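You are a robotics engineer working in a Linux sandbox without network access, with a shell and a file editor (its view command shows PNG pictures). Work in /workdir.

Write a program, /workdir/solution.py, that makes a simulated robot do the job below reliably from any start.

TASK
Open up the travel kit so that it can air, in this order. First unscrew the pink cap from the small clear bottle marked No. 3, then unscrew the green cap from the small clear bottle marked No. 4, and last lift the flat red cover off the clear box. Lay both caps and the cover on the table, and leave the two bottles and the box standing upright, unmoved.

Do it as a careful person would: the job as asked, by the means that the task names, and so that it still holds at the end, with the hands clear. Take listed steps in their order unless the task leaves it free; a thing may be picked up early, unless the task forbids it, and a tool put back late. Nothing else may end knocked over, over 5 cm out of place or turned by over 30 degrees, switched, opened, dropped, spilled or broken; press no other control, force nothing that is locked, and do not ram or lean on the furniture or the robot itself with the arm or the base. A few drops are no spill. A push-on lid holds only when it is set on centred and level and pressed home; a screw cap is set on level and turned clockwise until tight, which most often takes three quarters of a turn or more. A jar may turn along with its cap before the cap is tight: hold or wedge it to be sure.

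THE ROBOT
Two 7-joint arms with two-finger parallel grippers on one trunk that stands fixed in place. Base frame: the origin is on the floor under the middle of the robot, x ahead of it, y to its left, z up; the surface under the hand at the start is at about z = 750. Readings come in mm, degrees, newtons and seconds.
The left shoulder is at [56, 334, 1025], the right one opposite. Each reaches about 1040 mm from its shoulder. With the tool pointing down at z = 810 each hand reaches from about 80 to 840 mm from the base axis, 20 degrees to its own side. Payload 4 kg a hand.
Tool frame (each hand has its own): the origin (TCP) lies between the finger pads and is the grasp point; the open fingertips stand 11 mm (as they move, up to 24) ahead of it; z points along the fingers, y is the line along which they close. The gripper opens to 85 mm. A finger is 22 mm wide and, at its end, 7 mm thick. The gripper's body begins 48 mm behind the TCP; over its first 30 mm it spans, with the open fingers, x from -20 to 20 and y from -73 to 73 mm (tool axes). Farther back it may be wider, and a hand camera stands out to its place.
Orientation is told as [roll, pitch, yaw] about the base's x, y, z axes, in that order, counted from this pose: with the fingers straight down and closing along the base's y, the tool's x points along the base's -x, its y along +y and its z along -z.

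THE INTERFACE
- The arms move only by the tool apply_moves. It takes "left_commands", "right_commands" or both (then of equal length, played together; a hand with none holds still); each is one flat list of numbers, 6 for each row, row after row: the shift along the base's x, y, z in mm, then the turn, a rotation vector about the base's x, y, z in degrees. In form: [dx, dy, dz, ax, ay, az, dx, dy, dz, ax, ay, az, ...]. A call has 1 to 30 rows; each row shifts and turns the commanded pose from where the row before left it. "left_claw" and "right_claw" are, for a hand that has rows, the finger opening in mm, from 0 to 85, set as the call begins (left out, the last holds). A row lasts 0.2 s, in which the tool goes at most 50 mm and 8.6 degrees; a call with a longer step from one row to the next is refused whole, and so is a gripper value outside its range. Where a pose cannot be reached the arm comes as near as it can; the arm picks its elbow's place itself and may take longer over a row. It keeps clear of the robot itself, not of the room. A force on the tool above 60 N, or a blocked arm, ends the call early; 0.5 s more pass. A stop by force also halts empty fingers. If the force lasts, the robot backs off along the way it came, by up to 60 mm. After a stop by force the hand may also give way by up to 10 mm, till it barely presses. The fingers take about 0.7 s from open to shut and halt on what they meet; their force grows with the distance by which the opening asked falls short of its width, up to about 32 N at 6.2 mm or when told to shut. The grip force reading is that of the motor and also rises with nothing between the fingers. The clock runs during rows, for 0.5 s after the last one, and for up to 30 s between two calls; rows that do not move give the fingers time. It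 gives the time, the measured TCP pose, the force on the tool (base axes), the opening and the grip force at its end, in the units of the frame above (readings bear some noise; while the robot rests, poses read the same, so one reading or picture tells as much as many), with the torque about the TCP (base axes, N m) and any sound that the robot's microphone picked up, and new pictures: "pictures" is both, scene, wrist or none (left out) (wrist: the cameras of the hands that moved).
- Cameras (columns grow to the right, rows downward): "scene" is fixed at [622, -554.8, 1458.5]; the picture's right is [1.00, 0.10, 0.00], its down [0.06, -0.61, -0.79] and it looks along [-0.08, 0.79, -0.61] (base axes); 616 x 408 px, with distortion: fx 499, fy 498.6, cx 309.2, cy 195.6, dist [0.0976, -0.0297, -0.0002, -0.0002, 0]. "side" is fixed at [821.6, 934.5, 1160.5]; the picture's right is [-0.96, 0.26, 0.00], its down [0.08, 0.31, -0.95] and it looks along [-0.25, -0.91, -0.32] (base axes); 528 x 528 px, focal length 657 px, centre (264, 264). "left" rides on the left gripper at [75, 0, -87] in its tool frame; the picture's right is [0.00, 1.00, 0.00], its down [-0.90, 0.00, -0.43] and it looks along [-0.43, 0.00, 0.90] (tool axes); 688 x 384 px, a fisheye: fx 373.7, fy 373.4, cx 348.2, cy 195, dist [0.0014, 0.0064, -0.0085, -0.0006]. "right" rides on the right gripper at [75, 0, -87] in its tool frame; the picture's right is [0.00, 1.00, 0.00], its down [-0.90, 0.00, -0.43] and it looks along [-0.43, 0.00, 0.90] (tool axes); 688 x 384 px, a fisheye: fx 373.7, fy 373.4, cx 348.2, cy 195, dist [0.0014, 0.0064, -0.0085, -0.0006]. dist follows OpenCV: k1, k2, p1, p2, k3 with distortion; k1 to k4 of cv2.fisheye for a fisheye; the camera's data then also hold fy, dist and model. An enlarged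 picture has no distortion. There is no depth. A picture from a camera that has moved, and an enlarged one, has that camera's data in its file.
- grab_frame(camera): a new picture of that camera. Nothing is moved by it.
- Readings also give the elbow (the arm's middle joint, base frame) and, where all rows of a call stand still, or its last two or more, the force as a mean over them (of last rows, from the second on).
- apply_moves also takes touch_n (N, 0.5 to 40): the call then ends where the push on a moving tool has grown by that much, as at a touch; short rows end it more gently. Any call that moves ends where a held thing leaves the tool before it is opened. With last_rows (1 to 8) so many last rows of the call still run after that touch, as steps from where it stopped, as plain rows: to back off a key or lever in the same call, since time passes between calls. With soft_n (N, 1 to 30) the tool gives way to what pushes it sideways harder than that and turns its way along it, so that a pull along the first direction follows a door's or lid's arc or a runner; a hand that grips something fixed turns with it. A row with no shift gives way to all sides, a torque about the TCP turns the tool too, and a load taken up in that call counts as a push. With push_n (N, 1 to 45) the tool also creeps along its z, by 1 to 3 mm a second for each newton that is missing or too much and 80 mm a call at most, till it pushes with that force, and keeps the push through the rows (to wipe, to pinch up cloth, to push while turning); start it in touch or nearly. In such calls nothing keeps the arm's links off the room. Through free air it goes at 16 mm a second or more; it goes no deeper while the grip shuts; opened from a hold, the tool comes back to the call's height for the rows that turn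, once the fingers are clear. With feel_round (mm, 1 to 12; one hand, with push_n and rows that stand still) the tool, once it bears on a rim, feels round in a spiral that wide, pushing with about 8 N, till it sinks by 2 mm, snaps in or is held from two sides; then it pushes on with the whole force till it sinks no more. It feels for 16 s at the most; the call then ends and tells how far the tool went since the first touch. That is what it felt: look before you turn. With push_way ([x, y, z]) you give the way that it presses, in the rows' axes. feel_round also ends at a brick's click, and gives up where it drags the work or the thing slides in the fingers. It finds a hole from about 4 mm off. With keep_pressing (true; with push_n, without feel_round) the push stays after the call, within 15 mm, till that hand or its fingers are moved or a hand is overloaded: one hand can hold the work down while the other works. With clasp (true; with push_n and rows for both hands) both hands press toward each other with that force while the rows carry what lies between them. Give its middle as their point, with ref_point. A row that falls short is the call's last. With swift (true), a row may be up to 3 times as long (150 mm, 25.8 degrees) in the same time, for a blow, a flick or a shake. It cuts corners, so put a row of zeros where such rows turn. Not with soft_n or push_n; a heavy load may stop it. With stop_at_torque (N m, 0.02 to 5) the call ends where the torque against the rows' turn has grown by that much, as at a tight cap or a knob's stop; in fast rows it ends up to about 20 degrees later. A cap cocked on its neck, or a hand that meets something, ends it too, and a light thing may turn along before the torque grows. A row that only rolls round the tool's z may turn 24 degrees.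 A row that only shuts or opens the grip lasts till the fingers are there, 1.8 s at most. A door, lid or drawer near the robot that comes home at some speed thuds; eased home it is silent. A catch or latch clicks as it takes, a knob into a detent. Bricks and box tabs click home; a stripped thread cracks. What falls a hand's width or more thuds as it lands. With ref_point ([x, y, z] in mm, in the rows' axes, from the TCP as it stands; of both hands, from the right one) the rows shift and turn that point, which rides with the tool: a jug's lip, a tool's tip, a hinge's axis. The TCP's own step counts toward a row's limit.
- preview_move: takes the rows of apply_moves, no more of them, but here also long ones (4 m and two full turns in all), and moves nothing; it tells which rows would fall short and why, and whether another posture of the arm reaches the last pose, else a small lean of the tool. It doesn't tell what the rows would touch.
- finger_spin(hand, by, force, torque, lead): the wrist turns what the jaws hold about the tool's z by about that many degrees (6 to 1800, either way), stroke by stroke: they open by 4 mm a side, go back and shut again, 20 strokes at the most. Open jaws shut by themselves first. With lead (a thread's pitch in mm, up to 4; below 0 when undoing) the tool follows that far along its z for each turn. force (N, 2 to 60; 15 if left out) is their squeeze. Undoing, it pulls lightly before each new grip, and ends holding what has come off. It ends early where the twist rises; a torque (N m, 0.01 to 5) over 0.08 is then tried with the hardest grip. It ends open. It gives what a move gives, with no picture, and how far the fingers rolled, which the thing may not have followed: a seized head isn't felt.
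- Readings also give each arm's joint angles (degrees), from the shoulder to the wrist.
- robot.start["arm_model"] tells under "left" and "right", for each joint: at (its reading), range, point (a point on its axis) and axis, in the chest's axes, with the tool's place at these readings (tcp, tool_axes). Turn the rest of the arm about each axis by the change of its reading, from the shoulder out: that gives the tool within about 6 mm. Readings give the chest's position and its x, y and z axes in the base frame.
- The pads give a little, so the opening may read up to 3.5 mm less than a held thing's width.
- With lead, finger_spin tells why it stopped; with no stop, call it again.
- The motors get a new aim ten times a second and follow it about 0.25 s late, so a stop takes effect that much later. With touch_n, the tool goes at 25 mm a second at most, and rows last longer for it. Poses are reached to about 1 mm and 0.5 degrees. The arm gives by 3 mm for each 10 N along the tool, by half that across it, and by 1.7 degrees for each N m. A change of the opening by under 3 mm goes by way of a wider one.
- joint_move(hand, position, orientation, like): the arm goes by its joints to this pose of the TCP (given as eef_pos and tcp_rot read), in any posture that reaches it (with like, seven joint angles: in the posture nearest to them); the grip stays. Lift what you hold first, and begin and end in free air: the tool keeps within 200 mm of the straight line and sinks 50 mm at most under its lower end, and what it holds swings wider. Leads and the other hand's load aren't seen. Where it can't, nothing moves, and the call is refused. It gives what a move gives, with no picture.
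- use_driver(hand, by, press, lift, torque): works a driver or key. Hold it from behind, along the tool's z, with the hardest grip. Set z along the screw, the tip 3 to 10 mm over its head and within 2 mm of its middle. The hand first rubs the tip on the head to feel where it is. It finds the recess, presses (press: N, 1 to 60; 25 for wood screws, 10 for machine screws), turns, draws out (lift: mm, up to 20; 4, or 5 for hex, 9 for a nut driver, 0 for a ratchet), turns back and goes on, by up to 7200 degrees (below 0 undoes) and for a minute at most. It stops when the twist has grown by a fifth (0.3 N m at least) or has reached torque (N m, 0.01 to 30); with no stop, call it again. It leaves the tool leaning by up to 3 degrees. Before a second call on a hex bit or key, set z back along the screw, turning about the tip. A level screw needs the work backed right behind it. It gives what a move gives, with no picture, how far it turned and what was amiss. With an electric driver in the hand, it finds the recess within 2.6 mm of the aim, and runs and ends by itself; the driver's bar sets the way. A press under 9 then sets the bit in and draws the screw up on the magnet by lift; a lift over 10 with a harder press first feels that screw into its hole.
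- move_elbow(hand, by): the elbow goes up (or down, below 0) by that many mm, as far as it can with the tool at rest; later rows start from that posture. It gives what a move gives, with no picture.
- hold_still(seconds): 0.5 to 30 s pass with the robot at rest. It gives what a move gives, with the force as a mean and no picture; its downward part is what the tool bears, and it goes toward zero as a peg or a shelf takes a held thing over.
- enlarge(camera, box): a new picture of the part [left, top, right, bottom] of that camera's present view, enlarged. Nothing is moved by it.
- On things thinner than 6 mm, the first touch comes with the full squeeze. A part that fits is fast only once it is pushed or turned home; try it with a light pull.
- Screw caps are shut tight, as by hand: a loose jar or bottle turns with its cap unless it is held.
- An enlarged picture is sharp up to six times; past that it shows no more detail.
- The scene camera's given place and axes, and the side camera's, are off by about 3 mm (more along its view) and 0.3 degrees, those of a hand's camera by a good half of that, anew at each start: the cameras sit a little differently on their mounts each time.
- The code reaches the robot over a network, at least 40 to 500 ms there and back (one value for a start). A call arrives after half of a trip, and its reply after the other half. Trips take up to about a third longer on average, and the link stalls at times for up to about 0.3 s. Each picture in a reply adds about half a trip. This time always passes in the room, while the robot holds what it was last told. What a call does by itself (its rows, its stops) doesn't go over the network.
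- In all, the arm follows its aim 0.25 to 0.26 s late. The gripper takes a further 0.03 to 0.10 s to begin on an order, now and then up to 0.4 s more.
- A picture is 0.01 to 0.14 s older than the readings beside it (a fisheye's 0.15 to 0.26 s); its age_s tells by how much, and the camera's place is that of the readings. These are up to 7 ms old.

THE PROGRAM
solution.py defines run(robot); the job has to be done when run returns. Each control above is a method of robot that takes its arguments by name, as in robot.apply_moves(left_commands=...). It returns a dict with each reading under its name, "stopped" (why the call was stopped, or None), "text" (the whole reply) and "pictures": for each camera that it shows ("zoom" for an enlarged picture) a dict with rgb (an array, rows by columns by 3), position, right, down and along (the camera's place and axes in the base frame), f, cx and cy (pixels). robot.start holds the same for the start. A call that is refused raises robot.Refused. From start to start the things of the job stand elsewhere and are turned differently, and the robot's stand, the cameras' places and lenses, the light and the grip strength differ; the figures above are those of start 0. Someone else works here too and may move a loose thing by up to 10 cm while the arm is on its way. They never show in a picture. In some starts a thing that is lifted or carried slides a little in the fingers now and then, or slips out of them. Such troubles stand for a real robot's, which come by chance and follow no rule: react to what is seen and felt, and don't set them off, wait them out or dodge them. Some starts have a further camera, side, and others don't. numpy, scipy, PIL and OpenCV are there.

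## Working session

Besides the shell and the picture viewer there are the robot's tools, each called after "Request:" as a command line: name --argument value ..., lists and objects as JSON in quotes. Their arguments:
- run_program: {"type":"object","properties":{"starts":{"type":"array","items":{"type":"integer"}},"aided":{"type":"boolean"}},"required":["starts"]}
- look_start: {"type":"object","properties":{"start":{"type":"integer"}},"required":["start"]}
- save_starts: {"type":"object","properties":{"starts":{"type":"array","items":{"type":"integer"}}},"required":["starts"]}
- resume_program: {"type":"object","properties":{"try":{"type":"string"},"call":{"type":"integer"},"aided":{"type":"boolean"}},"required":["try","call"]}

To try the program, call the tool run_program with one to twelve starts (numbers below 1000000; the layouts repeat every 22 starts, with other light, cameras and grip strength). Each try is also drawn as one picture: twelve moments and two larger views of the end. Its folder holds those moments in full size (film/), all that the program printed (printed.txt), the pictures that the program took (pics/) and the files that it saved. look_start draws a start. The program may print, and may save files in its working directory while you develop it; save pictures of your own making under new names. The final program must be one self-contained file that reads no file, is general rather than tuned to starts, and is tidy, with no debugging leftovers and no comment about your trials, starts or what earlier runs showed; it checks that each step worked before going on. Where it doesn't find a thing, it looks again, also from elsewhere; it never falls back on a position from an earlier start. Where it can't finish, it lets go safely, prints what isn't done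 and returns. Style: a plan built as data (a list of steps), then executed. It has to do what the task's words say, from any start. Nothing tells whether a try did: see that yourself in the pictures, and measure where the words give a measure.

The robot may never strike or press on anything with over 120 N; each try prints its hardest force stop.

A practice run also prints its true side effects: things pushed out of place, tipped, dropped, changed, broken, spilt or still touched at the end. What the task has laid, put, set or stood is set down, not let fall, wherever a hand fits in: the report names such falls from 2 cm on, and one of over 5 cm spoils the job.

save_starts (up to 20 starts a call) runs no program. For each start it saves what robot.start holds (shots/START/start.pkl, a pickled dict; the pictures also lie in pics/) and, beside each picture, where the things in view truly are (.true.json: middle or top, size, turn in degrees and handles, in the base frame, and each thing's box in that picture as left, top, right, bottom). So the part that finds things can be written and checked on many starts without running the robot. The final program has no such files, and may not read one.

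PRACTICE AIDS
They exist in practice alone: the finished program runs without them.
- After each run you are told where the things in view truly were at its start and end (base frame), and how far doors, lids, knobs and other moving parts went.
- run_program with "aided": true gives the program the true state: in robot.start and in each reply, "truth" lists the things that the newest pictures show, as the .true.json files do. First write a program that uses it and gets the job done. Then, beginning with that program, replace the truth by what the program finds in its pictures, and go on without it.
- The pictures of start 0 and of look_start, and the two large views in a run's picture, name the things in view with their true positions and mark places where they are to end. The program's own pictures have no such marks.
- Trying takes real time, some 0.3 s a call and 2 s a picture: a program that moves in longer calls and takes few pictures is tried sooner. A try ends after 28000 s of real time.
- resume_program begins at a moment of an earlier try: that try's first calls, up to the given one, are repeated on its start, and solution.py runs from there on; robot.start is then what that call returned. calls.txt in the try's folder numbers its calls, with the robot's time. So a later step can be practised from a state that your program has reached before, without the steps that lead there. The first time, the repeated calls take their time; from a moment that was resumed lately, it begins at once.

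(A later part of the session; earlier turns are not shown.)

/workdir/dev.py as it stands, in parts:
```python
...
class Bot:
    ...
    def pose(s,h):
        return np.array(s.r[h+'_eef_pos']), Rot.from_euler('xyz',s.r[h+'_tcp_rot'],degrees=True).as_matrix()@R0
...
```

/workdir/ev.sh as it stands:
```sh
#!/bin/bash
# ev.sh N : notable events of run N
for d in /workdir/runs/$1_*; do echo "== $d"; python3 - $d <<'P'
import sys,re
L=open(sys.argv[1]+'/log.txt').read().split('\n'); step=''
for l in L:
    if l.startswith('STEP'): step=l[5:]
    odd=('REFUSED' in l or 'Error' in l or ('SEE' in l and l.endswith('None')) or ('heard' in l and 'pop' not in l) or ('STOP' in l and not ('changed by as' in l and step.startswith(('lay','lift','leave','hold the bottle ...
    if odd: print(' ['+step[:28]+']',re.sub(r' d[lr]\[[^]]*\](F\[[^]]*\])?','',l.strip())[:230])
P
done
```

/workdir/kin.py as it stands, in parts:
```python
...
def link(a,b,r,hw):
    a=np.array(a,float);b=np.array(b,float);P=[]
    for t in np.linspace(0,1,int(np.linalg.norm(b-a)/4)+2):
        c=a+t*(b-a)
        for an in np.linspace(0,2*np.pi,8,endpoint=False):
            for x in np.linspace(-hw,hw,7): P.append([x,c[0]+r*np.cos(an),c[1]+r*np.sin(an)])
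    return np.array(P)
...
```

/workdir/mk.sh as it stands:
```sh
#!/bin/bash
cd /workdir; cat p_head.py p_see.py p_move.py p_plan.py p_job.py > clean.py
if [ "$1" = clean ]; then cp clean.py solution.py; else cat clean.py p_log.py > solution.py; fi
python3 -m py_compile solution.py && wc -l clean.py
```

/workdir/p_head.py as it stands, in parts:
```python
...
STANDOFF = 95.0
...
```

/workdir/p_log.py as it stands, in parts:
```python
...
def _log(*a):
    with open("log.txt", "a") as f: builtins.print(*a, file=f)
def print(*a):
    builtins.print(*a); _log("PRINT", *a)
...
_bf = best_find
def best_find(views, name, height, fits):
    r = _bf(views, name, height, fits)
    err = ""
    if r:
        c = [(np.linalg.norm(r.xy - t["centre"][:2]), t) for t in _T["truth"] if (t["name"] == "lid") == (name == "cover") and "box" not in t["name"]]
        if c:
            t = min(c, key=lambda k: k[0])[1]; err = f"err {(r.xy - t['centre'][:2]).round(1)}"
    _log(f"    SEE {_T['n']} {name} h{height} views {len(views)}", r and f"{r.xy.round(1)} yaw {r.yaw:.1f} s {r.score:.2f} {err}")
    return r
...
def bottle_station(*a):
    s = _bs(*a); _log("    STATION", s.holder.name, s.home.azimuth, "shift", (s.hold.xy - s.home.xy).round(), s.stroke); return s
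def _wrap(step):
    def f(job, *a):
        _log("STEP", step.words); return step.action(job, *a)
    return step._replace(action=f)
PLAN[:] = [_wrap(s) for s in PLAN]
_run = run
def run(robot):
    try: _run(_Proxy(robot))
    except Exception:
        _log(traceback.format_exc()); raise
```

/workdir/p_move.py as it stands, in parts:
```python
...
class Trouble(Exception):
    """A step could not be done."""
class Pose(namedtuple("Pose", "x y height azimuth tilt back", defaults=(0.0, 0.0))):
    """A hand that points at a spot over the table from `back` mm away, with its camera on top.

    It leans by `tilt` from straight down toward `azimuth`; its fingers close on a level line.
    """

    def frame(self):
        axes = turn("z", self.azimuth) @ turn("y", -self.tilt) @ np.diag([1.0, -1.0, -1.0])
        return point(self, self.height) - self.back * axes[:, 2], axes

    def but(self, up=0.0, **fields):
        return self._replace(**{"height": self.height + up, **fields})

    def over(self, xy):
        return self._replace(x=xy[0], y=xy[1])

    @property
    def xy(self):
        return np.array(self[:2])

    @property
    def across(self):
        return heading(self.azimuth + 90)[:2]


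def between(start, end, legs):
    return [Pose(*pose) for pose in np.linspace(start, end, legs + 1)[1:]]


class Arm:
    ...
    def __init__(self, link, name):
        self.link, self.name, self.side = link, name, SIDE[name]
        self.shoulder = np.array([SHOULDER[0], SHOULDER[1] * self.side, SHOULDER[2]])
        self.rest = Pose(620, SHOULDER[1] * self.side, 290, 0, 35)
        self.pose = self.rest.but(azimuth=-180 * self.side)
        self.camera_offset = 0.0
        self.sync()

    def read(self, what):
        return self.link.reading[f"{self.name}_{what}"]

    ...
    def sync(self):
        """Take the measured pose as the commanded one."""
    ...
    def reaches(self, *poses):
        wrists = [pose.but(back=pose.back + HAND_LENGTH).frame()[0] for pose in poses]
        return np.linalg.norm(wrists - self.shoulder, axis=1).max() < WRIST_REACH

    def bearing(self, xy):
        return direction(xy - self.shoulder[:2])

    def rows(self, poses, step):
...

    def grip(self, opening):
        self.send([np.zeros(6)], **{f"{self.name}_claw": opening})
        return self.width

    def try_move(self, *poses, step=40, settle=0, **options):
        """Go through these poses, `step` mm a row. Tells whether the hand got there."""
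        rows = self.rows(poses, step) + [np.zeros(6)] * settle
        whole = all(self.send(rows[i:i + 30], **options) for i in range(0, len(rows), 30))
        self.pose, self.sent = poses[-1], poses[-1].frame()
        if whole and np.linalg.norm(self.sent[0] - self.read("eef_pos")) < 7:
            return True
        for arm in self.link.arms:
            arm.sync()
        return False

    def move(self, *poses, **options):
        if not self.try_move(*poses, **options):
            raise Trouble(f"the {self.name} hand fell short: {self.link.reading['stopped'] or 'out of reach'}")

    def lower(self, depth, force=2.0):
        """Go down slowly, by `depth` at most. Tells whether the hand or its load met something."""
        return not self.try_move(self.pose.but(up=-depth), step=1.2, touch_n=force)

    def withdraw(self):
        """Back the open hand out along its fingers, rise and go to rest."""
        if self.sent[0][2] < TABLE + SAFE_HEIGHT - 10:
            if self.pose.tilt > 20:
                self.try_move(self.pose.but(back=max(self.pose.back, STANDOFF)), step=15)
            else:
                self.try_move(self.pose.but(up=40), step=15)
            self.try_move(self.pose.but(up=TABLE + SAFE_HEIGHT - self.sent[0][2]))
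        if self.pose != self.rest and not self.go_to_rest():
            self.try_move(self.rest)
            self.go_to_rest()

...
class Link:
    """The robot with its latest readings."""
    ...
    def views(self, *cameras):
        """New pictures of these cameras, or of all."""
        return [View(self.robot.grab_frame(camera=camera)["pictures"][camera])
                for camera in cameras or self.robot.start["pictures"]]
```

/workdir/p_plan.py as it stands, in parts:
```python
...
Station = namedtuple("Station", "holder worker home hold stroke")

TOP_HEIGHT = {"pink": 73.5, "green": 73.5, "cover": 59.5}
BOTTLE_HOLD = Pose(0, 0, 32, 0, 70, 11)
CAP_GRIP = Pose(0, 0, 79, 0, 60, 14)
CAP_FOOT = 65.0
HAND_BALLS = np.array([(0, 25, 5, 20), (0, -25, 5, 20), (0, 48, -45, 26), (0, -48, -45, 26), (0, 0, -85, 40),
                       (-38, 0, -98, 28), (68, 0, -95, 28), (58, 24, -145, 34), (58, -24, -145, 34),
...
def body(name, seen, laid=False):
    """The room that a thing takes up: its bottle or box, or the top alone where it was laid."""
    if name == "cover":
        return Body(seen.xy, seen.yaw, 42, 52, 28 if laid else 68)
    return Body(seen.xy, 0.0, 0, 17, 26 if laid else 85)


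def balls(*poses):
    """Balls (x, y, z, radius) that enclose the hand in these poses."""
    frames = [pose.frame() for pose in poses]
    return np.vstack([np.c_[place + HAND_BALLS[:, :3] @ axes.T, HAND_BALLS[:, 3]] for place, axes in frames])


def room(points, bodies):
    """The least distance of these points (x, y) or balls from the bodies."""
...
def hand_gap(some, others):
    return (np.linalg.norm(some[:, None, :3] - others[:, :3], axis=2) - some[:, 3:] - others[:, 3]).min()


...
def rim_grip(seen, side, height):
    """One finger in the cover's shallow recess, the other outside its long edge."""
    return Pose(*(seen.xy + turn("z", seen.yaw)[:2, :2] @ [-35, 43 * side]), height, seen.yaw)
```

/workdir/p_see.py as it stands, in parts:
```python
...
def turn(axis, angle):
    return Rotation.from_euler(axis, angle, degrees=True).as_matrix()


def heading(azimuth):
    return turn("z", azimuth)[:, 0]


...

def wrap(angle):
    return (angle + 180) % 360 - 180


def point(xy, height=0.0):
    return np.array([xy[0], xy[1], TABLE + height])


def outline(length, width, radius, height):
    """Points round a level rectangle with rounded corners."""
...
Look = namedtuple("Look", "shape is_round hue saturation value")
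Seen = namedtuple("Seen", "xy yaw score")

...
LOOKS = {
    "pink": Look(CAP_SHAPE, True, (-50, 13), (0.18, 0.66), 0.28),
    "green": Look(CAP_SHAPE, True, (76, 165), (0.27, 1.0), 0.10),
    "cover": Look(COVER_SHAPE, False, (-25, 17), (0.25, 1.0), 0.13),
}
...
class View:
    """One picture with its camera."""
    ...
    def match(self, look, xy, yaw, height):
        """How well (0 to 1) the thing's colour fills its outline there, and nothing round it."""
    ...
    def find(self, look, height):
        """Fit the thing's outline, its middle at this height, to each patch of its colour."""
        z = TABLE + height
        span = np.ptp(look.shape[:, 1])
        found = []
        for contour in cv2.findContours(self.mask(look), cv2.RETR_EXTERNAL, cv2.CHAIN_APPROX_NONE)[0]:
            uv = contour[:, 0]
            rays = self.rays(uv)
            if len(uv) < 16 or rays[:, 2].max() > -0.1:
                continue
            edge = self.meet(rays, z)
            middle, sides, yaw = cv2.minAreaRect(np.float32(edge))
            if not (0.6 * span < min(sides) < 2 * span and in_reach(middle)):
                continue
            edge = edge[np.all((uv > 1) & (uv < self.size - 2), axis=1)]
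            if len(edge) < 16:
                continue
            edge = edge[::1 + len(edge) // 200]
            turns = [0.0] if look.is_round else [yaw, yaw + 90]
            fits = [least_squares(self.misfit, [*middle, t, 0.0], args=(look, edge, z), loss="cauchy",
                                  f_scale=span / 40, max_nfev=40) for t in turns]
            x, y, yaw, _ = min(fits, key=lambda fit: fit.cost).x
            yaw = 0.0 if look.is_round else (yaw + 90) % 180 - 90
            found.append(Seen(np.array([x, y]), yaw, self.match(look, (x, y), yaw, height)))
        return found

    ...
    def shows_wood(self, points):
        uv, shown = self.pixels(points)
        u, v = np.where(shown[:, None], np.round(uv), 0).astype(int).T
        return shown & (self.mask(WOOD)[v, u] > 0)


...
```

View /workdir/runs/016_start7/film.png

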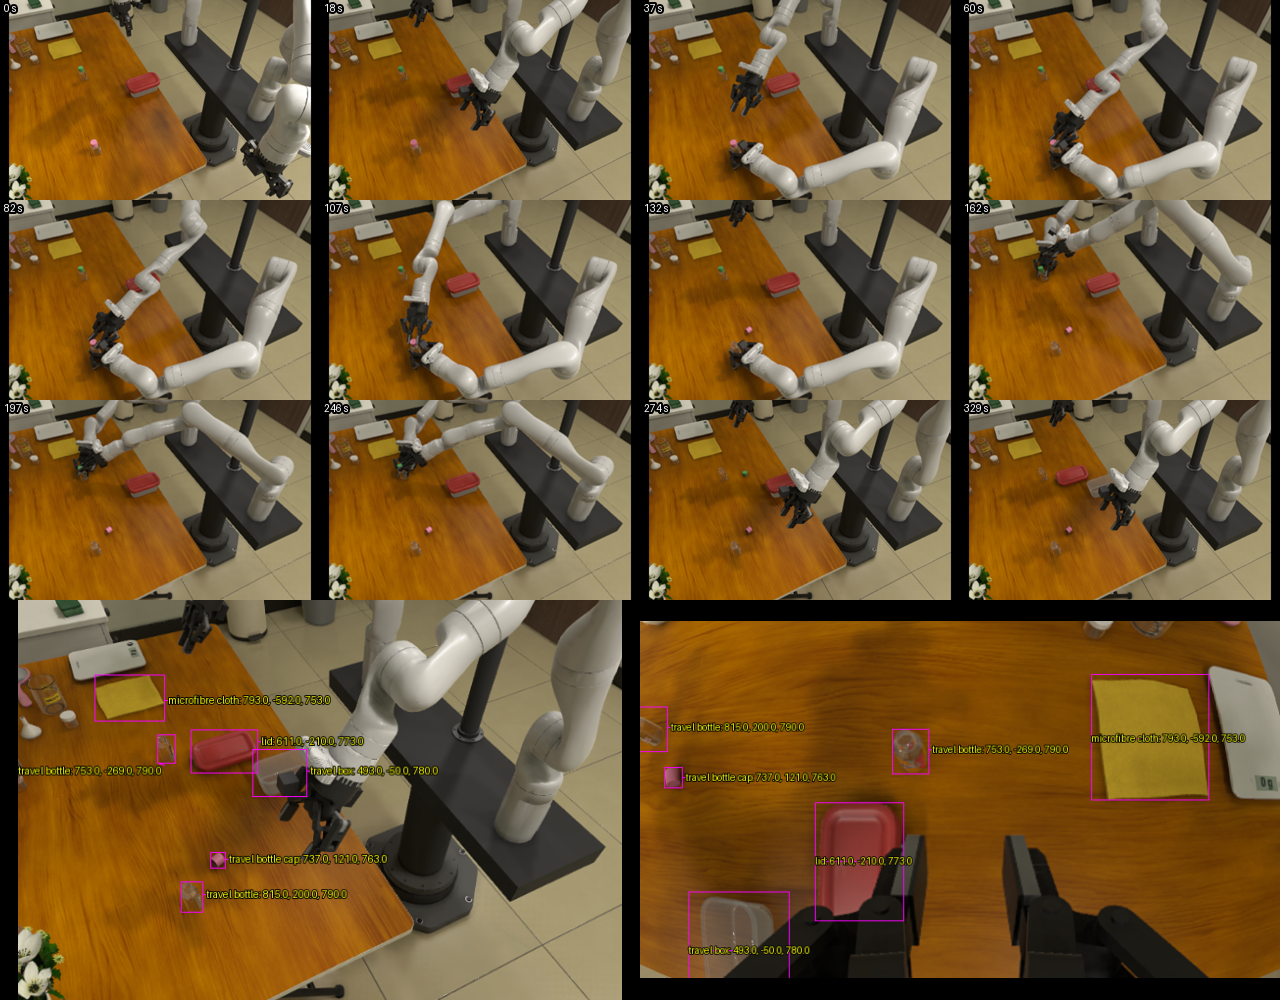

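```bash
cd /workdir; python3 - <<'E'
def sub(f,a,b):
    s=open(f).read(); assert s.count(a)==1,(f,a,s.count(a)); open(f,'w').write(s.replace(a,b))
sub('p_move.py','''    @property
    def load(self):
        return -self.read("contact_force")[2]
''','''    @property
    def holds(self):
        return self.width > self.opening + 4
''')
sub('p_move.py','''        self.camera_offset = 0.0
''','''        self.opening = self.width
        self.camera_offset = 0.0
''')
sub('p_move.py','''    def grip(self, opening):
''','''    def grip(self, opening):
        self.opening = opening
''')
sub('p_move.py','''step=40, settle=0, **options''','''step=40, **options''')
sub('p_move.py','''self.rows(poses, step) + [np.zeros(6)] * settle''','''self.rows(poses, step)''')
sub('p_move.py','''    def withdraw(self):''','''    def set_down(self, depth, opening):
        met = self.lower(depth)
        if not self.holds:
            raise Trouble(f"the {self.name} hand lost its load")
        if not met:
            raise Trouble(f"the {self.name} hand did not meet the table")
        self.grip(opening)

    def withdraw(self):''')
sub('p_see.py','Seen = namedtuple("Seen", "xy yaw score")','Seen = namedtuple("Seen", "xy yaw height score", defaults=(0.0, 0.0, 0.0))')
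sub('p_see.py','Seen(np.array([x, y]), yaw, self.match','Seen(np.array([x, y]), yaw, height, self.match')
s=open('p_see.py').read()
i=s.index('def best_find')
s=s[:i]+'''def best_find(views, name, heights, fits):
    """Of the finds that pass the test `fits`, the one that all these views support best, or None."""
    look = LOOKS[name]
    finds = [seen for view, height in product(views, heights) for seen in view.find(look, height)
             if seen.score > 0.55 and fits(seen)]
    return max(finds, default=None, key=lambda seen: sum(view.match(look, *seen[:3]) ** 2 for view in views))
'''
open('p_see.py','w').write(s)
sub('p_plan.py','''TOP_HEIGHT = {"pink": 73.5, "green": 73.5, "cover": 59.5}
''','''TOP_HEIGHT = {"pink": 73.5, "green": 73.5, "cover": 59.5}
LAID_HEIGHT = {"pink": 12.0, "green": 12.0, "cover": 18.0}
THREAD_TURN = 375
THREAD_PITCH = 3.0
''')
sub('p_plan.py','''def balls(''','''def cover_room(seen, bodies):
    """The gap between a cover at this place and the bodies."""
    cover = body("cover", seen)
    spine = cover.xy + np.outer(np.linspace(-1, 1, 7), cover.stretch * heading(cover.yaw)[:2])
    return room(spine, bodies) - cover.radius


def balls(''')
E
cat > p_job.py <<'E'


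# ---------------------------------------------------------------- the job

LOOKOUTS = [(500, 170, 15), (680, 170, 45), (600, 480, 35)]


class Job:
    def __init__(self, robot):
        self.link = Link(robot)
        self.arms = self.link.arms
        self.overview = [View(picture) for picture in robot.start["pictures"].values()]
        self.closed = ["cover", "pink", "green"]
        self.seen = {}
        self.laid = {}
        self.turned = {"pink": 0, "green": 0}
        self.station = None

    # Finding things

    def bodies(self, but=None):
        return ([body(name, seen) for name, seen in self.seen.items() if name != but]
                + [body(name, seen, laid=True) for name, seen in self.laid.items() if name != but])

    def bare_share(self, xy, shape):
        """The share of this shape on the table that has been seen as bare table top."""
        points = shape + point(xy)
        return np.any([view.shows_wood(points) for view in self.overview], axis=0).mean()

    def spot(self, name, views, within=140):
        """Look for a top on its bottle or box, near where it was last seen."""
        last, others = self.seen.get(name), self.bodies(but=name)
        seen = best_find(views, name, [TOP_HEIGHT[name]],
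                         lambda s: room(s.xy, others) > 5 and (not last or distance(s, last) < within))
        if seen:
            self.seen[name] = seen
        return seen

    def search(self, what, finder):
        """Apply `finder` to all cameras, taking the hands elsewhere for as long as it finds nothing."""
        if found := finder(self.link.views()):
            return found
        for (x, y, tilt), arm in product(LOOKOUTS, self.arms):
            if not arm.holds:
                arm.try_move(arm.rest.but(x=x, y=y * arm.side, tilt=tilt))
                found = finder(self.link.views())
                arm.withdraw()
                if found:
                    return found
        raise Trouble(f"nothing {what} is to be seen")

    def survey(self, _):
        for arm in self.arms:
            arm.withdraw()
        self.overview += self.link.views()
        for name in self.closed:
            if not self.spot(name, self.overview):
                self.search(name, lambda views: self.spot(name, views))

    def locate(self, name):
        """Find this top afresh, and take note of the others, which may have been moved too."""
        return self.search(name, lambda views: {n: self.spot(n, views) for n in self.closed}[name])

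    def locate_loose(self, name):
        """Find a top that has come off: on the table, or fallen back on its bottle or box."""
        below, last = self.seen[name], self.laid.get(name, self.seen[name])
        on_top = 75 if name == "cover" else 15
        covers = [body("cover", self.seen["cover"])] * (name != "cover" and "cover" in self.closed)

        def fits(seen):
            if seen.height == TOP_HEIGHT[name]:
                return distance(seen, below) < on_top
            return distance(seen, last) < 350 and room(seen.xy, covers) > 0

        return self.search(name, lambda views: best_find(views, name, [LAID_HEIGHT[name], TOP_HEIGHT[name]], fits))

    # Holding a bottle or the box

    def close_in(self, arm, name, grip, backs):
        """Bring the open hand to grip(seen), looking at each stop. False if the thing is not where it was.

        The look from above tells the distance best; the low looks only mend the aim sideways.
        """
        stops = [(110, backs[0], 40), (0, backs[0], 25), *[(0, back, 10) for back in backs[1:]]]
        for up, back, step in stops:
            before = self.seen[name]
            guard = {"touch_n": 4} if step < 20 else {}
            if not arm.try_move(grip(before).but(up=up, back=back), step=step, **guard):
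                return False
            seen = self.spot(name, arm.look())
            if not seen or distance(seen, before) > 15:
                return False
            if not up:
                across = arm.pose.across
                self.seen[name] = seen._replace(xy=before.xy + across * (across @ (seen.xy - before.xy)))
        arm.sync()
        return arm.try_move(grip(self.seen[name]), step=5, touch_n=4)

    def take_hold(self, name, choose, backs, opening, closing, widths):
        for _ in range(4):
            holder, worker, grip = choose(self.locate(name))
            holder.grip(opening)
            if self.close_in(holder, name, grip, backs):
                if widths[0] < holder.grip(closing) < widths[1]:
                    return holder, worker, holder.pose
                holder.grip(opening)
            holder.withdraw()
        raise Trouble("no firm hold")

    def hold_bottle(self, name):
        def choose(seen):
            holder, worker = self.arms if seen.xy[1] > 0 else self.arms[::-1]
            self.station = bottle_station(holder, worker, seen.xy, self.bodies(but=name))
            return holder, worker, lambda now: self.station.home.over(now.xy)

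        holder, _, home = self.take_hold(name, choose, (STANDOFF, 50, 15), 75, 0, BOTTLE_WIDTHS)
        if seen := self.spot(name, holder.look(), within=10):
            holder.camera_offset += home.across @ (seen.xy - holder.read("eef_pos")[:2])
        shift = self.station.hold.xy - self.station.home.xy
        self.station = self.station._replace(home=home, hold=home.over(home.xy + shift))
        self.carry_bottle(self.station.hold)

    def carry_bottle(self, goal):
        holder = self.station.holder
        for _ in range(4):
            if distance(goal, holder.pose) < 6:
                return
            holder.try_move(holder.pose.but(up=4), goal.but(up=4), step=8)
            self.reseat_bottle(goal.over(holder.pose.xy))
        raise Trouble("the bottle does not come along")

    def reseat_bottle(self, pose):
        """Let the bottle stand by itself for a moment, in case it has slid in the fingers."""
        holder = self.station.holder
        if holder.holds:
            holder.try_move(pose, step=1.2, touch_n=2)
        holder.grip(55)
        holder.move(pose, step=5)
        if not BOTTLE_WIDTHS[0] < holder.grip(0) < BOTTLE_WIDTHS[1]:
            raise Trouble("the bottle is not between the fingers")

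    def hold_box(self, name):
        def choose(seen):
            holder, worker = self.arms if seen.xy[1] < 0 else self.arms[::-1]
            return holder, worker, box_hold

        if name in self.closed:
            holder, worker, hold = self.take_hold(name, choose, (STANDOFF + 15, 65), 85, 70, (74, 82))
            self.station = Station(holder, worker, hold, hold, None)

    def release(self, _):
        holder, _, home, hold, _ = self.station
        if holder.holds and home != hold:
            self.carry_bottle(home)
        holder.grip(85)
        holder.withdraw()

    # Caps

    def reach_cap(self, name):
        """The holder's fingers centre the bottle one way, the worker's camera tells the other."""
        holder, worker, _, hold, stroke = self.station
        grip = CAP_GRIP.over(hold.xy).but(azimuth=np.mean(stroke))
        worker.grip(40)
        for up, back, step in [(80, STANDOFF, 40), (0, 55, 20)]:
            worker.move(grip.but(up=up, back=back), step=step)
            if seen := best_find(worker.look(), name, [TOP_HEIGHT[name]], lambda s: distance(s, hold) < 20):
                grip = grip.over(np.linalg.solve([hold.across, grip.across],
                                                 [hold.across @ holder.pose.xy, grip.across @ seen.xy]))
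        worker.sync()
        worker.move(grip, step=8, touch_n=5)

    def unscrew(self, name):
        """Turn the cap anticlockwise stroke by stroke, till a light pull lifts it."""
        holder, worker, _, hold, (first, last) = self.station
        start = worker.pose.but(azimuth=first)
        end = start.but(up=THREAD_PITCH * (last - first) / 360, azimuth=last)
        for _ in range(900 // (last - first)):
            worker.move(start)
            if not CAP_WIDTHS[0] < worker.grip(0) < CAP_WIDTHS[1] or not holder.holds:
                raise Trouble("the fingers lost the cap or its bottle")
            upset = not worker.try_move(end)
            self.turned[name] += last - first
            if self.turned[name] >= THREAD_TURN and not upset:
                if worker.try_move(end.but(up=36), step=2.5, touch_n=3.5) and worker.holds and holder.holds:
                    self.closed.remove(name)
                    return
                if not worker.holds:
                    self.closed.remove(name)
                    raise Trouble("the cap slipped out of the fingers")
                worker.try_move(end, step=2, touch_n=3)
                upset = True
            worker.grip(38)
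            if upset:
                worker.move(end, step=5)
                self.reseat_bottle(hold)
        raise Trouble("the cap does not come off")

    def lay_cap(self, name):
        holder, worker, home, hold, _ = self.station
        clear = worker.pose.over(worker.pose.xy - 55 * heading(worker.pose.azimuth)[:2])
        own = [body(name, Seen(xy)) for xy in np.linspace(home.xy, hold.xy, 5)]
        others, held = self.bodies(but=name), balls(hold)

        def merit(pose):
            way = balls(*between(clear, pose.but(height=clear.height), 4), pose, pose.but(back=STANDOFF))
            return (3 * min(room(way, others + own), hand_gap(way, held), 20) + 2 * min(room(pose.xy, own), 55)
                    + 0.5 * min(room(pose.xy, others), 170) + 150 * self.bare_share(pose.xy, outline(60, 60, 30, 0))
                    - 0.1 * distance(pose, clear))

        places = [hold.xy - far * heading(worker.bearing(hold.xy) + veer)[:2]
                  for far, veer in product(range(80, 230, 35), range(-80, 81, 16))]
        poses = [CAP_GRIP.over(xy).but(up=-CAP_FOOT, azimuth=worker.bearing(xy) + veer)
                 for xy, veer in product(places, (0, -20, 20))]
        down = max((pose for pose in poses if worker.reaches(pose)), key=merit)
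        self.laid[name] = Seen(down.xy)
        worker.move(clear, down.but(height=clear.height), down.but(up=17), step=20)
        worker.set_down(28, 50)
        worker.withdraw()

    # The cover

    def lift_cover(self, name):
        worker = self.station.worker
        seen = self.laid.pop(name, self.seen[name])
        worker.grip(30)
        worker.move(rim_grip(seen, worker.side, 190))
        seen = best_find(worker.look(), name, [seen.height], lambda s: distance(s, seen) < 20) or seen
        worker.move(rim_grip(seen, worker.side, seen.height + 42), step=20)
        if not worker.lower(25):
            raise Trouble("the fingers did not meet the cover")
        worker.move(worker.pose.but(up=0.7))
        if not RIM_WIDTHS[0] < worker.grip(0) < RIM_WIDTHS[1]:
            raise Trouble("the fingers missed the cover's rim")
        self.laid[name] = seen
        if name in self.closed:
            self.closed.remove(name)
        worker.move(worker.pose.but(up=6), step=1.5)
        worker.move(worker.pose.but(height=114), step=8)

    def lay_cover(self, name):
        worker, box, seen = self.station.worker, self.seen[name], self.laid[name]
        axes = turn("z", box.yaw)
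        edge = outline(220, 108, 30, 0) @ axes.T
        bodies = self.bodies(but=name) + [body(name, box)]

        def over(xy):
            return worker.pose.over(worker.pose.xy + xy - seen.xy)

        def merit(xy):
            return (3 * min(cover_room(seen._replace(xy=xy), bodies), room(balls(over(xy).but(height=48)), bodies), 25)
                    + 200 * self.bare_share(xy, edge) - 0.1 * np.linalg.norm(xy - seen.xy))

        places = [box.xy + axes[:2, :2] @ [ahead, aside * worker.side]
                  for ahead, aside in product(range(0, 161, 20), range(130, 251, 20))]
        place = max((xy for xy in places if worker.reaches(over(xy))), key=merit)
        self.laid[name] = seen._replace(xy=place)
        worker.move(over(place), over(place).but(height=63), step=20)
        worker.set_down(30, 30)
        worker.withdraw()

    # Checking, and letting go

    def lies_on_table(self, name):
        """Look where this top is now."""
        if name in self.closed:
            return False
        seen = self.laid[name] = self.locate_loose(name)
        if name == "cover":
            return seen.height == LAID_HEIGHT[name] and cover_room(seen, [body(name, self.seen[name])]) > -8
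        if seen.height == TOP_HEIGHT[name]:
            del self.laid[name]
            self.closed.append(name)
        return name in self.laid

    def check_laid(self, name):
        if not self.lies_on_table(name):
            raise Trouble("it does not lie on the table")

    def let_go(self):
        """Set down whatever the hands hold, and take them clear."""
        if self.station:
            worker = self.station.worker
            if worker.holds:
                worker.lower(worker.pose.height)
            worker.grip(40)
            worker.withdraw()
            try:
                self.release(None)
            except Trouble:
                self.station.holder.grip(85)
        for arm in self.arms:
            arm.withdraw()


Task = namedtuple("Task", "thing words steps")

CAP_STEPS = [Job.hold_bottle, Job.reach_cap, Job.unscrew, Job.lay_cap, Job.release, Job.check_laid]
COVER_STEPS = [Job.hold_box, Job.lift_cover, Job.lay_cover, Job.release, Job.check_laid]
PLAN = [
    Task(None, "find the two bottles and the box", [Job.survey]),
    Task("pink", "unscrew the pink cap and lay it on the table", CAP_STEPS),
    Task("green", "unscrew the green cap and lay it on the table", CAP_STEPS),
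    Task("cover", "lift the cover off the box and lay it on the table", COVER_STEPS),
]


def carry_out(job, task, tries=4):
    """Go through the task's steps; after trouble, let go, look how things stand and begin again."""
    for attempt in range(tries):
        try:
            if attempt and task.thing and job.lies_on_table(task.thing):
                return True
            for step in task.steps:
                step(job, task.thing)
            return True
        except (Trouble, job.link.robot.Refused) as trouble:
            print(f"Trouble while trying to {task.words}: {trouble}.")
            job.let_go()
    return False


def run(robot):
    job = Job(robot)
    for index, task in enumerate(PLAN):
        if not carry_out(job, task):
            print("Not done: " + "; ".join(task.words for task in PLAN[index:]) + ".")
            return
    print("Both caps and the cover lie on the table.")
E
python3 - <<'E'
def sub(f,a,b):
    s=open(f).read(); assert s.count(a)==1,(f,a,s.count(a)); open(f,'w').write(s.replace(a,b))
import os; os.chdir('/workdir')
sub('p_plan.py','THREAD_TURN = 375\n','BOTTLE_WIDTHS, CAP_WIDTHS, RIM_WIDTHS = (29, 38), (21, 30), (8, 16)\nTHREAD_TURN = 375\n')
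sub('p_see.py','def wrap(','''def distance(one, other):
    return np.linalg.norm(one.xy - other.xy)


def wrap(''')
s=open('p_log.py').read()
i=s.index('def _wrap'); j=s.index('_run = run')
s=s[:i]+'''def _wrap(step):
    def f(job, *a):
        _log("STEP", step.__name__, *a); return step(job, *a)
    return f
PLAN[:] = [t._replace(steps=[_wrap(s) for s in t.steps]) for t in PLAN]
_lg = Job.let_go
def _let_go(job):
    _log("STEP let_go")
    try:
        p = job.station.worker.sent[0]; c = job.link.robot.start["pictures"]["scene"]; d = p - [0, 0, 40] - c["position"]; z = d @ c["along"]
        u = c["cx"] + c["f"] * d @ c["right"] / z; v = c["cy"] + c["f"] * d @ c["down"] / z; k = c["f"] * 200 / z; H, W = c["rgb"].shape[:2]
        job.link.robot.enlarge(camera="scene", box=[int(max(0, u - k)), int(max(0, v - k)), int(min(W, u + k)), int(min(H, v + k))])
    except Exception as e: _log("no zoom", e)
    _lg(job)
Job.let_go = _let_go
'''+s[j:]
s=s.replace('''f"{r.xy.round(1)} yaw {r.yaw:.1f} s''','''f"{r.xy.round(1)} at {r.height} yaw {r.yaw:.1f} s''').replace('{name} h{height} views','{name} views')
open('p_log.py','w').write(s)
sub('ev.sh',"('lay','lift','leave','hold the bottle with the pink')","('lay','lift','release','hold_bottle pink')")
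sub('ev.sh'," or 'STATION' in l)"," or (step.startswith(('check','let_go')) and 'SEE' in l))")
E
./mk.sh
```

```text
770 clean.py
```

Request:
run_program --starts '[7,8,17,9,10,11,13,14]' --aided true

```text
start 7: the program ran to its end; ended at 328 s after 186 calls; force stops 0; side effects: none; picture: runs/017_start7/film.png
truly, at the start (base frame, mm): travel bottle middle [813.0, 200.0, 790.0], turned -90.0 degrees; travel bottle middle [753.0, -270.0, 790.0], turned -90.0 degrees; travel box middle [493.0, -50.0, 780.0], turned 0.0 degrees; lid middle [493.0, -50.0, 809.0], turned 0.0 degrees; travel bottle cap middle [753.0, -270.0, 823.0], turned -90.0 degrees
truly, at the end (base frame, mm): travel bottle middle [814.0, 200.0, 790.0], turned -89.0 degrees; travel bottle middle [753.0, -270.0, 790.0], turned -90.0 degrees; travel box middle [493.0, -50.0, 780.0], turned 0.0 degrees; travel bottle cap middle [639.0, -254.0, 761.0], turned -63.0 degrees; lid middle [540.0, -180.0, 768.0], turned 0.0 degrees; travel bottle cap middle [763.0, 132.0, 761.0], turned -82.0 degrees; microfibre cloth middle [793.0, -592.0, 753.0], its own corners [[704.0, -510.0, 753.0], [710.0, -676.0, 753.0], [877.0, -672.0, 753.0], [871.0, -506.0, 753.0]], 100% lying open
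truly, parts that move: lens solution bottle flip lid turns from 0 (shut) to 150 (open) degrees: -0 at the start, -0 to -0 on the way, -0 at the end
Both caps and the cover lie on the table.

start 8: the program ran to its end; ended at 376 s after 194 calls; force stops 0; side effects: none; picture: runs/017_start8/film.png
truly, at the start (base frame, mm): travel bottle middle [807.0, 300.0, 790.0], turned -90.0 degrees; travel bottle middle [747.0, -170.0, 790.0], turned -90.0 degrees; travel box middle [487.0, 50.0, 780.0], turned 0.0 degrees; lid middle [487.0, 50.0, 809.0], turned 0.0 degrees; travel bottle cap middle [807.0, 300.0, 823.0], turned -90.0 degrees; travel bottle cap middle [747.0, -170.0, 823.0], turned -90.0 degrees
truly, at the end (base frame, mm): travel bottle middle [807.0, 300.0, 790.0], turned -89.0 degrees; travel bottle middle [748.0, -170.0, 790.0], turned -91.0 degrees; travel box middle [488.0, 51.0, 780.0], turned 0.0 degrees; lid middle [531.0, 179.0, 768.0], turned -1.0 degrees; travel bottle cap middle [634.0, -161.0, 761.0], turned -65.0 degrees; travel bottle cap middle [764.0, 230.0, 761.0], turned -80.0 degrees; microfibre cloth middle [793.0, -492.0, 753.0], its own corners [[704.0, -410.0, 753.0], [710.0, -576.0, 753.0], [877.0, -572.0, 753.0], [871.0, -406.0, 753.0]], 100% lying open; lens case cap middle [965.0, -425.0, 783.0], turned -90.0 degrees
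truly, parts that move: lens solution bottle flip lid turns from 0 (shut) to 150 (open) degrees: -0 at the start, -0 to -0 on the way, -0 at the end
Both caps and the cover lie on the table.

start 17: the program ran to its end; ended at 348 s after 214 calls; force stops 0; side effects: none; picture: runs/017_start17/film.png
truly, at the start (base frame, mm): travel bottle middle [840.0, 121.0, 790.0], turned -90.0 degrees; travel bottle middle [780.0, -349.0, 790.0], turned -90.0 degrees; travel box middle [520.0, -129.0, 780.0], turned 0.0 degrees; lid middle [520.0, -129.0, 809.0], turned 0.0 degrees; travel bottle cap middle [780.0, -349.0, 823.0], turned -90.0 degrees
truly, at the end (base frame, mm): travel bottle middle [839.0, 120.0, 790.0], turned -89.0 degrees; travel bottle middle [780.0, -349.0, 790.0], turned -89.0 degrees; travel box middle [521.0, -129.0, 780.0], turned 0.0 degrees; lid middle [527.0, -258.0, 768.0], turned 0.0 degrees; travel bottle cap middle [758.0, -274.0, 761.0], turned -98.0 degrees; microfibre cloth middle [793.0, -542.0, 753.0], its own corners [[704.0, -460.0, 753.0], [710.0, -626.0, 753.0], [877.0, -622.0, 753.0], [871.0, -456.0, 753.0]], 100% lying open; travel bottle cap middle [783.0, 62.0, 761.0], turned -81.0 degrees
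truly, parts that move: lens solution bottle flip lid turns from 0 (shut) to 150 (open) degrees: -0 at the start, -0 to -0 on the way, -0 at the end; kitchen scale tare button slides from 0 (shut) to 2 (open) mm: -0 at the start, -0 to -0 on the way, -0 at the end
Both caps and the cover lie on the table.

start 9: the program ran to its end; ended at 335 s after 186 calls; force stops 0; side effects: none; picture: runs/017_start9/film.png
truly, at the start (base frame, mm): travel bottle middle [840.0, 228.0, 790.0], turned -90.0 degrees; travel bottle middle [780.0, -242.0, 790.0], turned -90.0 degrees; travel box middle [520.0, -22.0, 780.0], turned 0.0 degrees; lid middle [520.0, -22.0, 809.0], turned 0.0 degrees; travel bottle cap middle [780.0, -242.0, 823.0], turned -90.0 degrees
truly, at the end (base frame, mm): travel bottle middle [840.0, 228.0, 790.0], turned -89.0 degrees; travel bottle middle [779.0, -241.0, 790.0], turned -90.0 degrees; travel box middle [520.0, -22.0, 780.0], turned 0.0 degrees; travel bottle cap middle [664.0, -230.0, 761.0], turned -79.0 degrees; lid middle [544.0, -152.0, 768.0], turned 0.0 degrees; travel bottle cap middle [791.0, 167.0, 761.0], turned -77.0 degrees; microfibre cloth middle [793.0, -492.0, 753.0], its own corners [[704.0, -410.0, 753.0], [710.0, -576.0, 753.0], [877.0, -572.0, 753.0], [871.0, -406.0, 753.0]], 100% lying open; lens case cap middle [965.0, -425.0, 783.0], turned -90.0 degrees
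truly, parts that move: lens solution bottle flip lid turns from 0 (shut) to 150 (open) degrees: -0 at the start, -0 to -0 on the way, -0 at the end
Both caps and the cover lie on the table.

start 10: the program ran to its end; ended at 318 s after 186 calls; force stops 0; side effects: none; picture: runs/017_start10/film.png
truly, at the start (base frame, mm): travel bottle middle [840.0, 157.0, 790.0], turned -90.0 degrees; travel bottle middle [780.0, -313.0, 790.0], turned -90.0 degrees; travel box middle [520.0, -93.0, 780.0], turned 0.0 degrees; lid middle [520.0, -93.0, 809.0], turned 0.0 degrees; travel bottle cap middle [780.0, -313.0, 823.0], turned -90.0 degrees
truly, at the end (base frame, mm): travel bottle middle [841.0, 158.0, 790.0], turned -89.0 degrees; travel bottle middle [780.0, -313.0, 790.0], turned -90.0 degrees; travel box middle [520.0, -94.0, 780.0], turned 0.0 degrees; travel bottle cap middle [667.0, -291.0, 761.0], turned -61.0 degrees; lid middle [525.0, -224.0, 768.0], turned 1.0 degrees; microfibre cloth middle [793.0, -492.0, 753.0], its own corners [[704.0, -410.0, 753.0], [710.0, -576.0, 753.0], [877.0, -572.0, 753.0], [871.0, -406.0, 753.0]], 100% lying open; travel bottle cap middle [790.0, 95.0, 761.0], turned -97.0 degrees; lens case cap middle [965.0, -425.0, 783.0], turned -90.0 degrees
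truly, parts that move: lens solution bottle flip lid turns from 0 (shut) to 150 (open) degrees: -0 at the start, -0 to -0 on the way, -0 at the end; kitchen scale tare button slides from 0 (shut) to 2 (open) mm: -0 at the start, -0 to -0 on the way, -0 at the end
Both caps and the cover lie on the table.

start 11: the program ran to its end; ended at 321 s after 186 calls; force stops 0; side effects: none; picture: runs/017_start11/film.png
truly, at the start (base frame, mm): travel bottle middle [790.0, 196.0, 790.0], turned -90.0 degrees; travel bottle middle [730.0, -274.0, 790.0], turned -90.0 degrees; travel box middle [470.0, -54.0, 780.0], turned 0.0 degrees; lid middle [470.0, -54.0, 809.0], turned 0.0 degrees; travel bottle cap middle [730.0, -274.0, 823.0], turned -90.0 degrees; travel bottle cap middle [790.0, 196.0, 823.0], turned -90.0 degrees
truly, at the end (base frame, mm): travel bottle middle [789.0, 197.0, 790.0], turned -89.0 degrees; travel bottle middle [730.0, -274.0, 790.0], turned -90.0 degrees; travel box middle [471.0, -53.0, 780.0], turned -1.0 degrees; travel bottle cap middle [619.0, -252.0, 761.0], turned -63.0 degrees; lid middle [481.0, -183.0, 768.0], turned -1.0 degrees; travel bottle cap middle [738.0, 126.0, 761.0], turned -68.0 degrees; microfibre cloth middle [743.0, -542.0, 753.0], its own corners [[654.0, -460.0, 753.0], [660.0, -626.0, 753.0], [827.0, -622.0, 753.0], [821.0, -456.0, 753.0]], 100% lying open; lens case cap middle [915.0, -475.0, 783.0], turned -90.0 degrees; lens case middle [915.0, -475.0, 768.0], turned -90.0 degrees
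truly, parts that move: lens solution bottle flip lid turns from 0 (shut) to 150 (open) degrees: -0 at the start, -0 to -0 on the way, -0 at the end
Both caps and the cover lie on the table.

start 13: the program ran to its end; ended at 416 s after 220 calls; force stops 0; side effects: none; picture: runs/017_start13/film.png
truly, at the start (base frame, mm): travel bottle middle [840.0, 308.0, 790.0], turned -90.0 degrees; travel bottle middle [780.0, -162.0, 790.0], turned -90.0 degrees; travel box middle [520.0, 58.0, 780.0], turned 0.0 degrees; lid middle [520.0, 58.0, 809.0], turned 0.0 degrees; travel bottle cap middle [840.0, 308.0, 823.0], turned -90.0 degrees; travel bottle cap middle [780.0, -162.0, 823.0], turned -90.0 degrees
truly, at the end (base frame, mm): travel bottle middle [840.0, 307.0, 790.0], turned -92.0 degrees; travel bottle middle [780.0, -162.0, 790.0], turned -91.0 degrees; travel box middle [521.0, 57.0, 780.0], turned 0.0 degrees; lid middle [545.0, 188.0, 768.0], turned 0.0 degrees; travel bottle cap middle [777.0, 231.0, 761.0], turned -55.0 degrees; travel bottle cap middle [713.0, -116.0, 761.0], turned -77.0 degrees; microfibre cloth middle [793.0, -542.0, 753.0], its own corners [[704.0, -460.0, 753.0], [710.0, -626.0, 753.0], [877.0, -622.0, 753.0], [871.0, -456.0, 753.0]], 100% lying open
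truly, parts that move: lens solution bottle flip lid turns from 0 (shut) to 150 (open) degrees: -0 at the start, -0 to -0 on the way, -0 at the end
Both caps and the cover lie on the table.

start 14: the program ran to its end; ended at 381 s after 190 calls; force stops 0; side effects: none; picture: runs/017_start14/film.png
truly, at the start (base frame, mm): travel bottle middle [840.0, 260.0, 790.0], turned -90.0 degrees; travel bottle middle [780.0, -210.0, 790.0], turned -90.0 degrees; travel box middle [520.0, 10.0, 780.0], turned 0.0 degrees; lid middle [520.0, 10.0, 809.0], turned 0.0 degrees; travel bottle cap middle [780.0, -210.0, 823.0], turned -90.0 degrees
truly, at the end (base frame, mm): travel bottle middle [840.0, 259.0, 790.0], turned -90.0 degrees; travel bottle middle [780.0, -211.0, 790.0], turned -92.0 degrees; travel box middle [521.0, 9.0, 780.0], turned 0.0 degrees; travel bottle cap middle [716.0, -163.0, 761.0], turned -59.0 degrees; lid middle [544.0, 140.0, 768.0], turned 0.0 degrees; travel bottle cap middle [792.0, 193.0, 761.0], turned -92.0 degrees; microfibre cloth middle [793.0, -592.0, 753.0], its own corners [[704.0, -510.0, 753.0], [710.0, -676.0, 753.0], [877.0, -672.0, 753.0], [871.0, -506.0, 753.0]], 100% lying open
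truly, parts that move: lens solution bottle flip lid turns from 0 (shut) to 150 (open) degrees: -0 at the start, -0 to -0 on the way, -0 at the end
Both caps and the cover lie on the table.
```

```bash
cd /workdir; ./ev.sh 017
```

```text
== /workdir/runs/017_start10
 [check_laid pink] SEE 78 pink views 4 [791.2  98.6] at 12.0 yaw 0.0 s 0.83 err [1.2 3.6]
 [check_laid green] SEE 150 green views 4 [ 669.7 -290. ] at 12.0 yaw 0.0 s 0.86 err [2.7 1. ]
 [check_laid cover] SEE 186 cover views 4 [ 524.  -216.6] at 18.0 yaw 1.1 s 0.91 err [-1.   7.4]
== /workdir/runs/017_start11
 [check_laid pink] SEE 78 pink views 4 [740.8 127.7] at 12.0 yaw 0.0 s 0.87 err [2.8 1.7]
 [check_laid green] SEE 150 green views 4 [ 619.8 -252.2] at 12.0 yaw 0.0 s 0.81 err [ 0.8 -0.2]
 [check_laid cover] SEE 186 cover views 4 [ 486.8 -181.8] at 18.0 yaw -1.4 s 0.96 err [5.8 1.2]
== /workdir/runs/017_start13
 [check_laid pink] SEE 112 pink views 4 [778.3 230.5] at 12.0 yaw 0.0 s 0.86 err [ 1.3 -0.5]
 [check_laid green] SEE 184 green views 4 [ 713.5 -115.2] at 12.0 yaw 0.0 s 0.75 err [0.5 0.8]
 [check_laid cover] SEE 220 cover views 4 [546.4 190. ] at 18.0 yaw 0.2 s 0.98 err [1.4 2. ]
== /workdir/runs/017_start14
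 [check_laid pink] SEE 82 pink views 4 [791.7 192.4] at 12.0 yaw 0.0 s 0.88 err [-0.3 -0.6]
 [check_laid green] SEE 154 green views 4 [ 714.7 -163.7] at 12.0 yaw 0.0 s 0.77 err [-1.3 -0.7]
 [check_laid cover] SEE 190 cover views 4 [544.5 141.5] at 18.0 yaw -0.2 s 0.96 err [0.5 1.5]
== /workdir/runs/017_start17
 [check_laid pink] SEE 78 pink views 4 [780.8  60.2] at 12.0 yaw 0.0 s 0.85 err [-2.2 -1.8]
 [check_laid green] SEE 178 green views 4 [ 757.5 -273.9] at 12.0 yaw 0.0 s 0.78 err [-0.5  0.1]
 [check_laid cover] SEE 214 cover views 4 [ 525.6 -260.2] at 18.0 yaw 0.5 s 0.96 err [-1.4 -2.2]
== /workdir/runs/017_start7
 [check_laid pink] SEE 78 pink views 4 [762.7 133.5] at 12.0 yaw 0.0 s 0.89 err [-0.3  1.5]
 [check_laid green] SEE 150 green views 4 [ 638.  -254.2] at 12.0 yaw 0.0 s 0.81 err [-1.  -0.2]
 [check_laid cover] SEE 186 cover views 4 [ 542.1 -176.3] at 18.0 yaw 0.3 s 0.94 err [2.1 3.7]
== /workdir/runs/017_start8
 [check_laid pink] SEE 86 pink views 4 [767.4 227.4] at 12.0 yaw 0.0 s 0.91 err [ 3.4 -2.6]
 [check_laid green] SEE 158 green views 4 [ 634.6 -165. ] at 12.0 yaw 0.0 s 0.75 err [ 0.6 -4. ]
 [check_laid cover] SEE 194 cover views 4 [535.5 186.1] at 18.0 yaw -0.8 s 0.94 err [4.5 7.1]
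== /workdir/runs/017_start9
 [check_laid pink] SEE 78 pink views 4 [789.8 167.3] at 12.0 yaw 0.0 s 0.89 err [-1.2  0.3]
 [check_laid green] SEE 150 green views 4 [ 662.7 -225. ] at 12.0 yaw 0.0 s 0.81 err [-1.3  5. ]
 [check_laid cover] SEE 186 cover views 4 [ 543.3 -151.7] at 18.0 yaw -0.2 s 0.74 err [-0.7  0.3]
```

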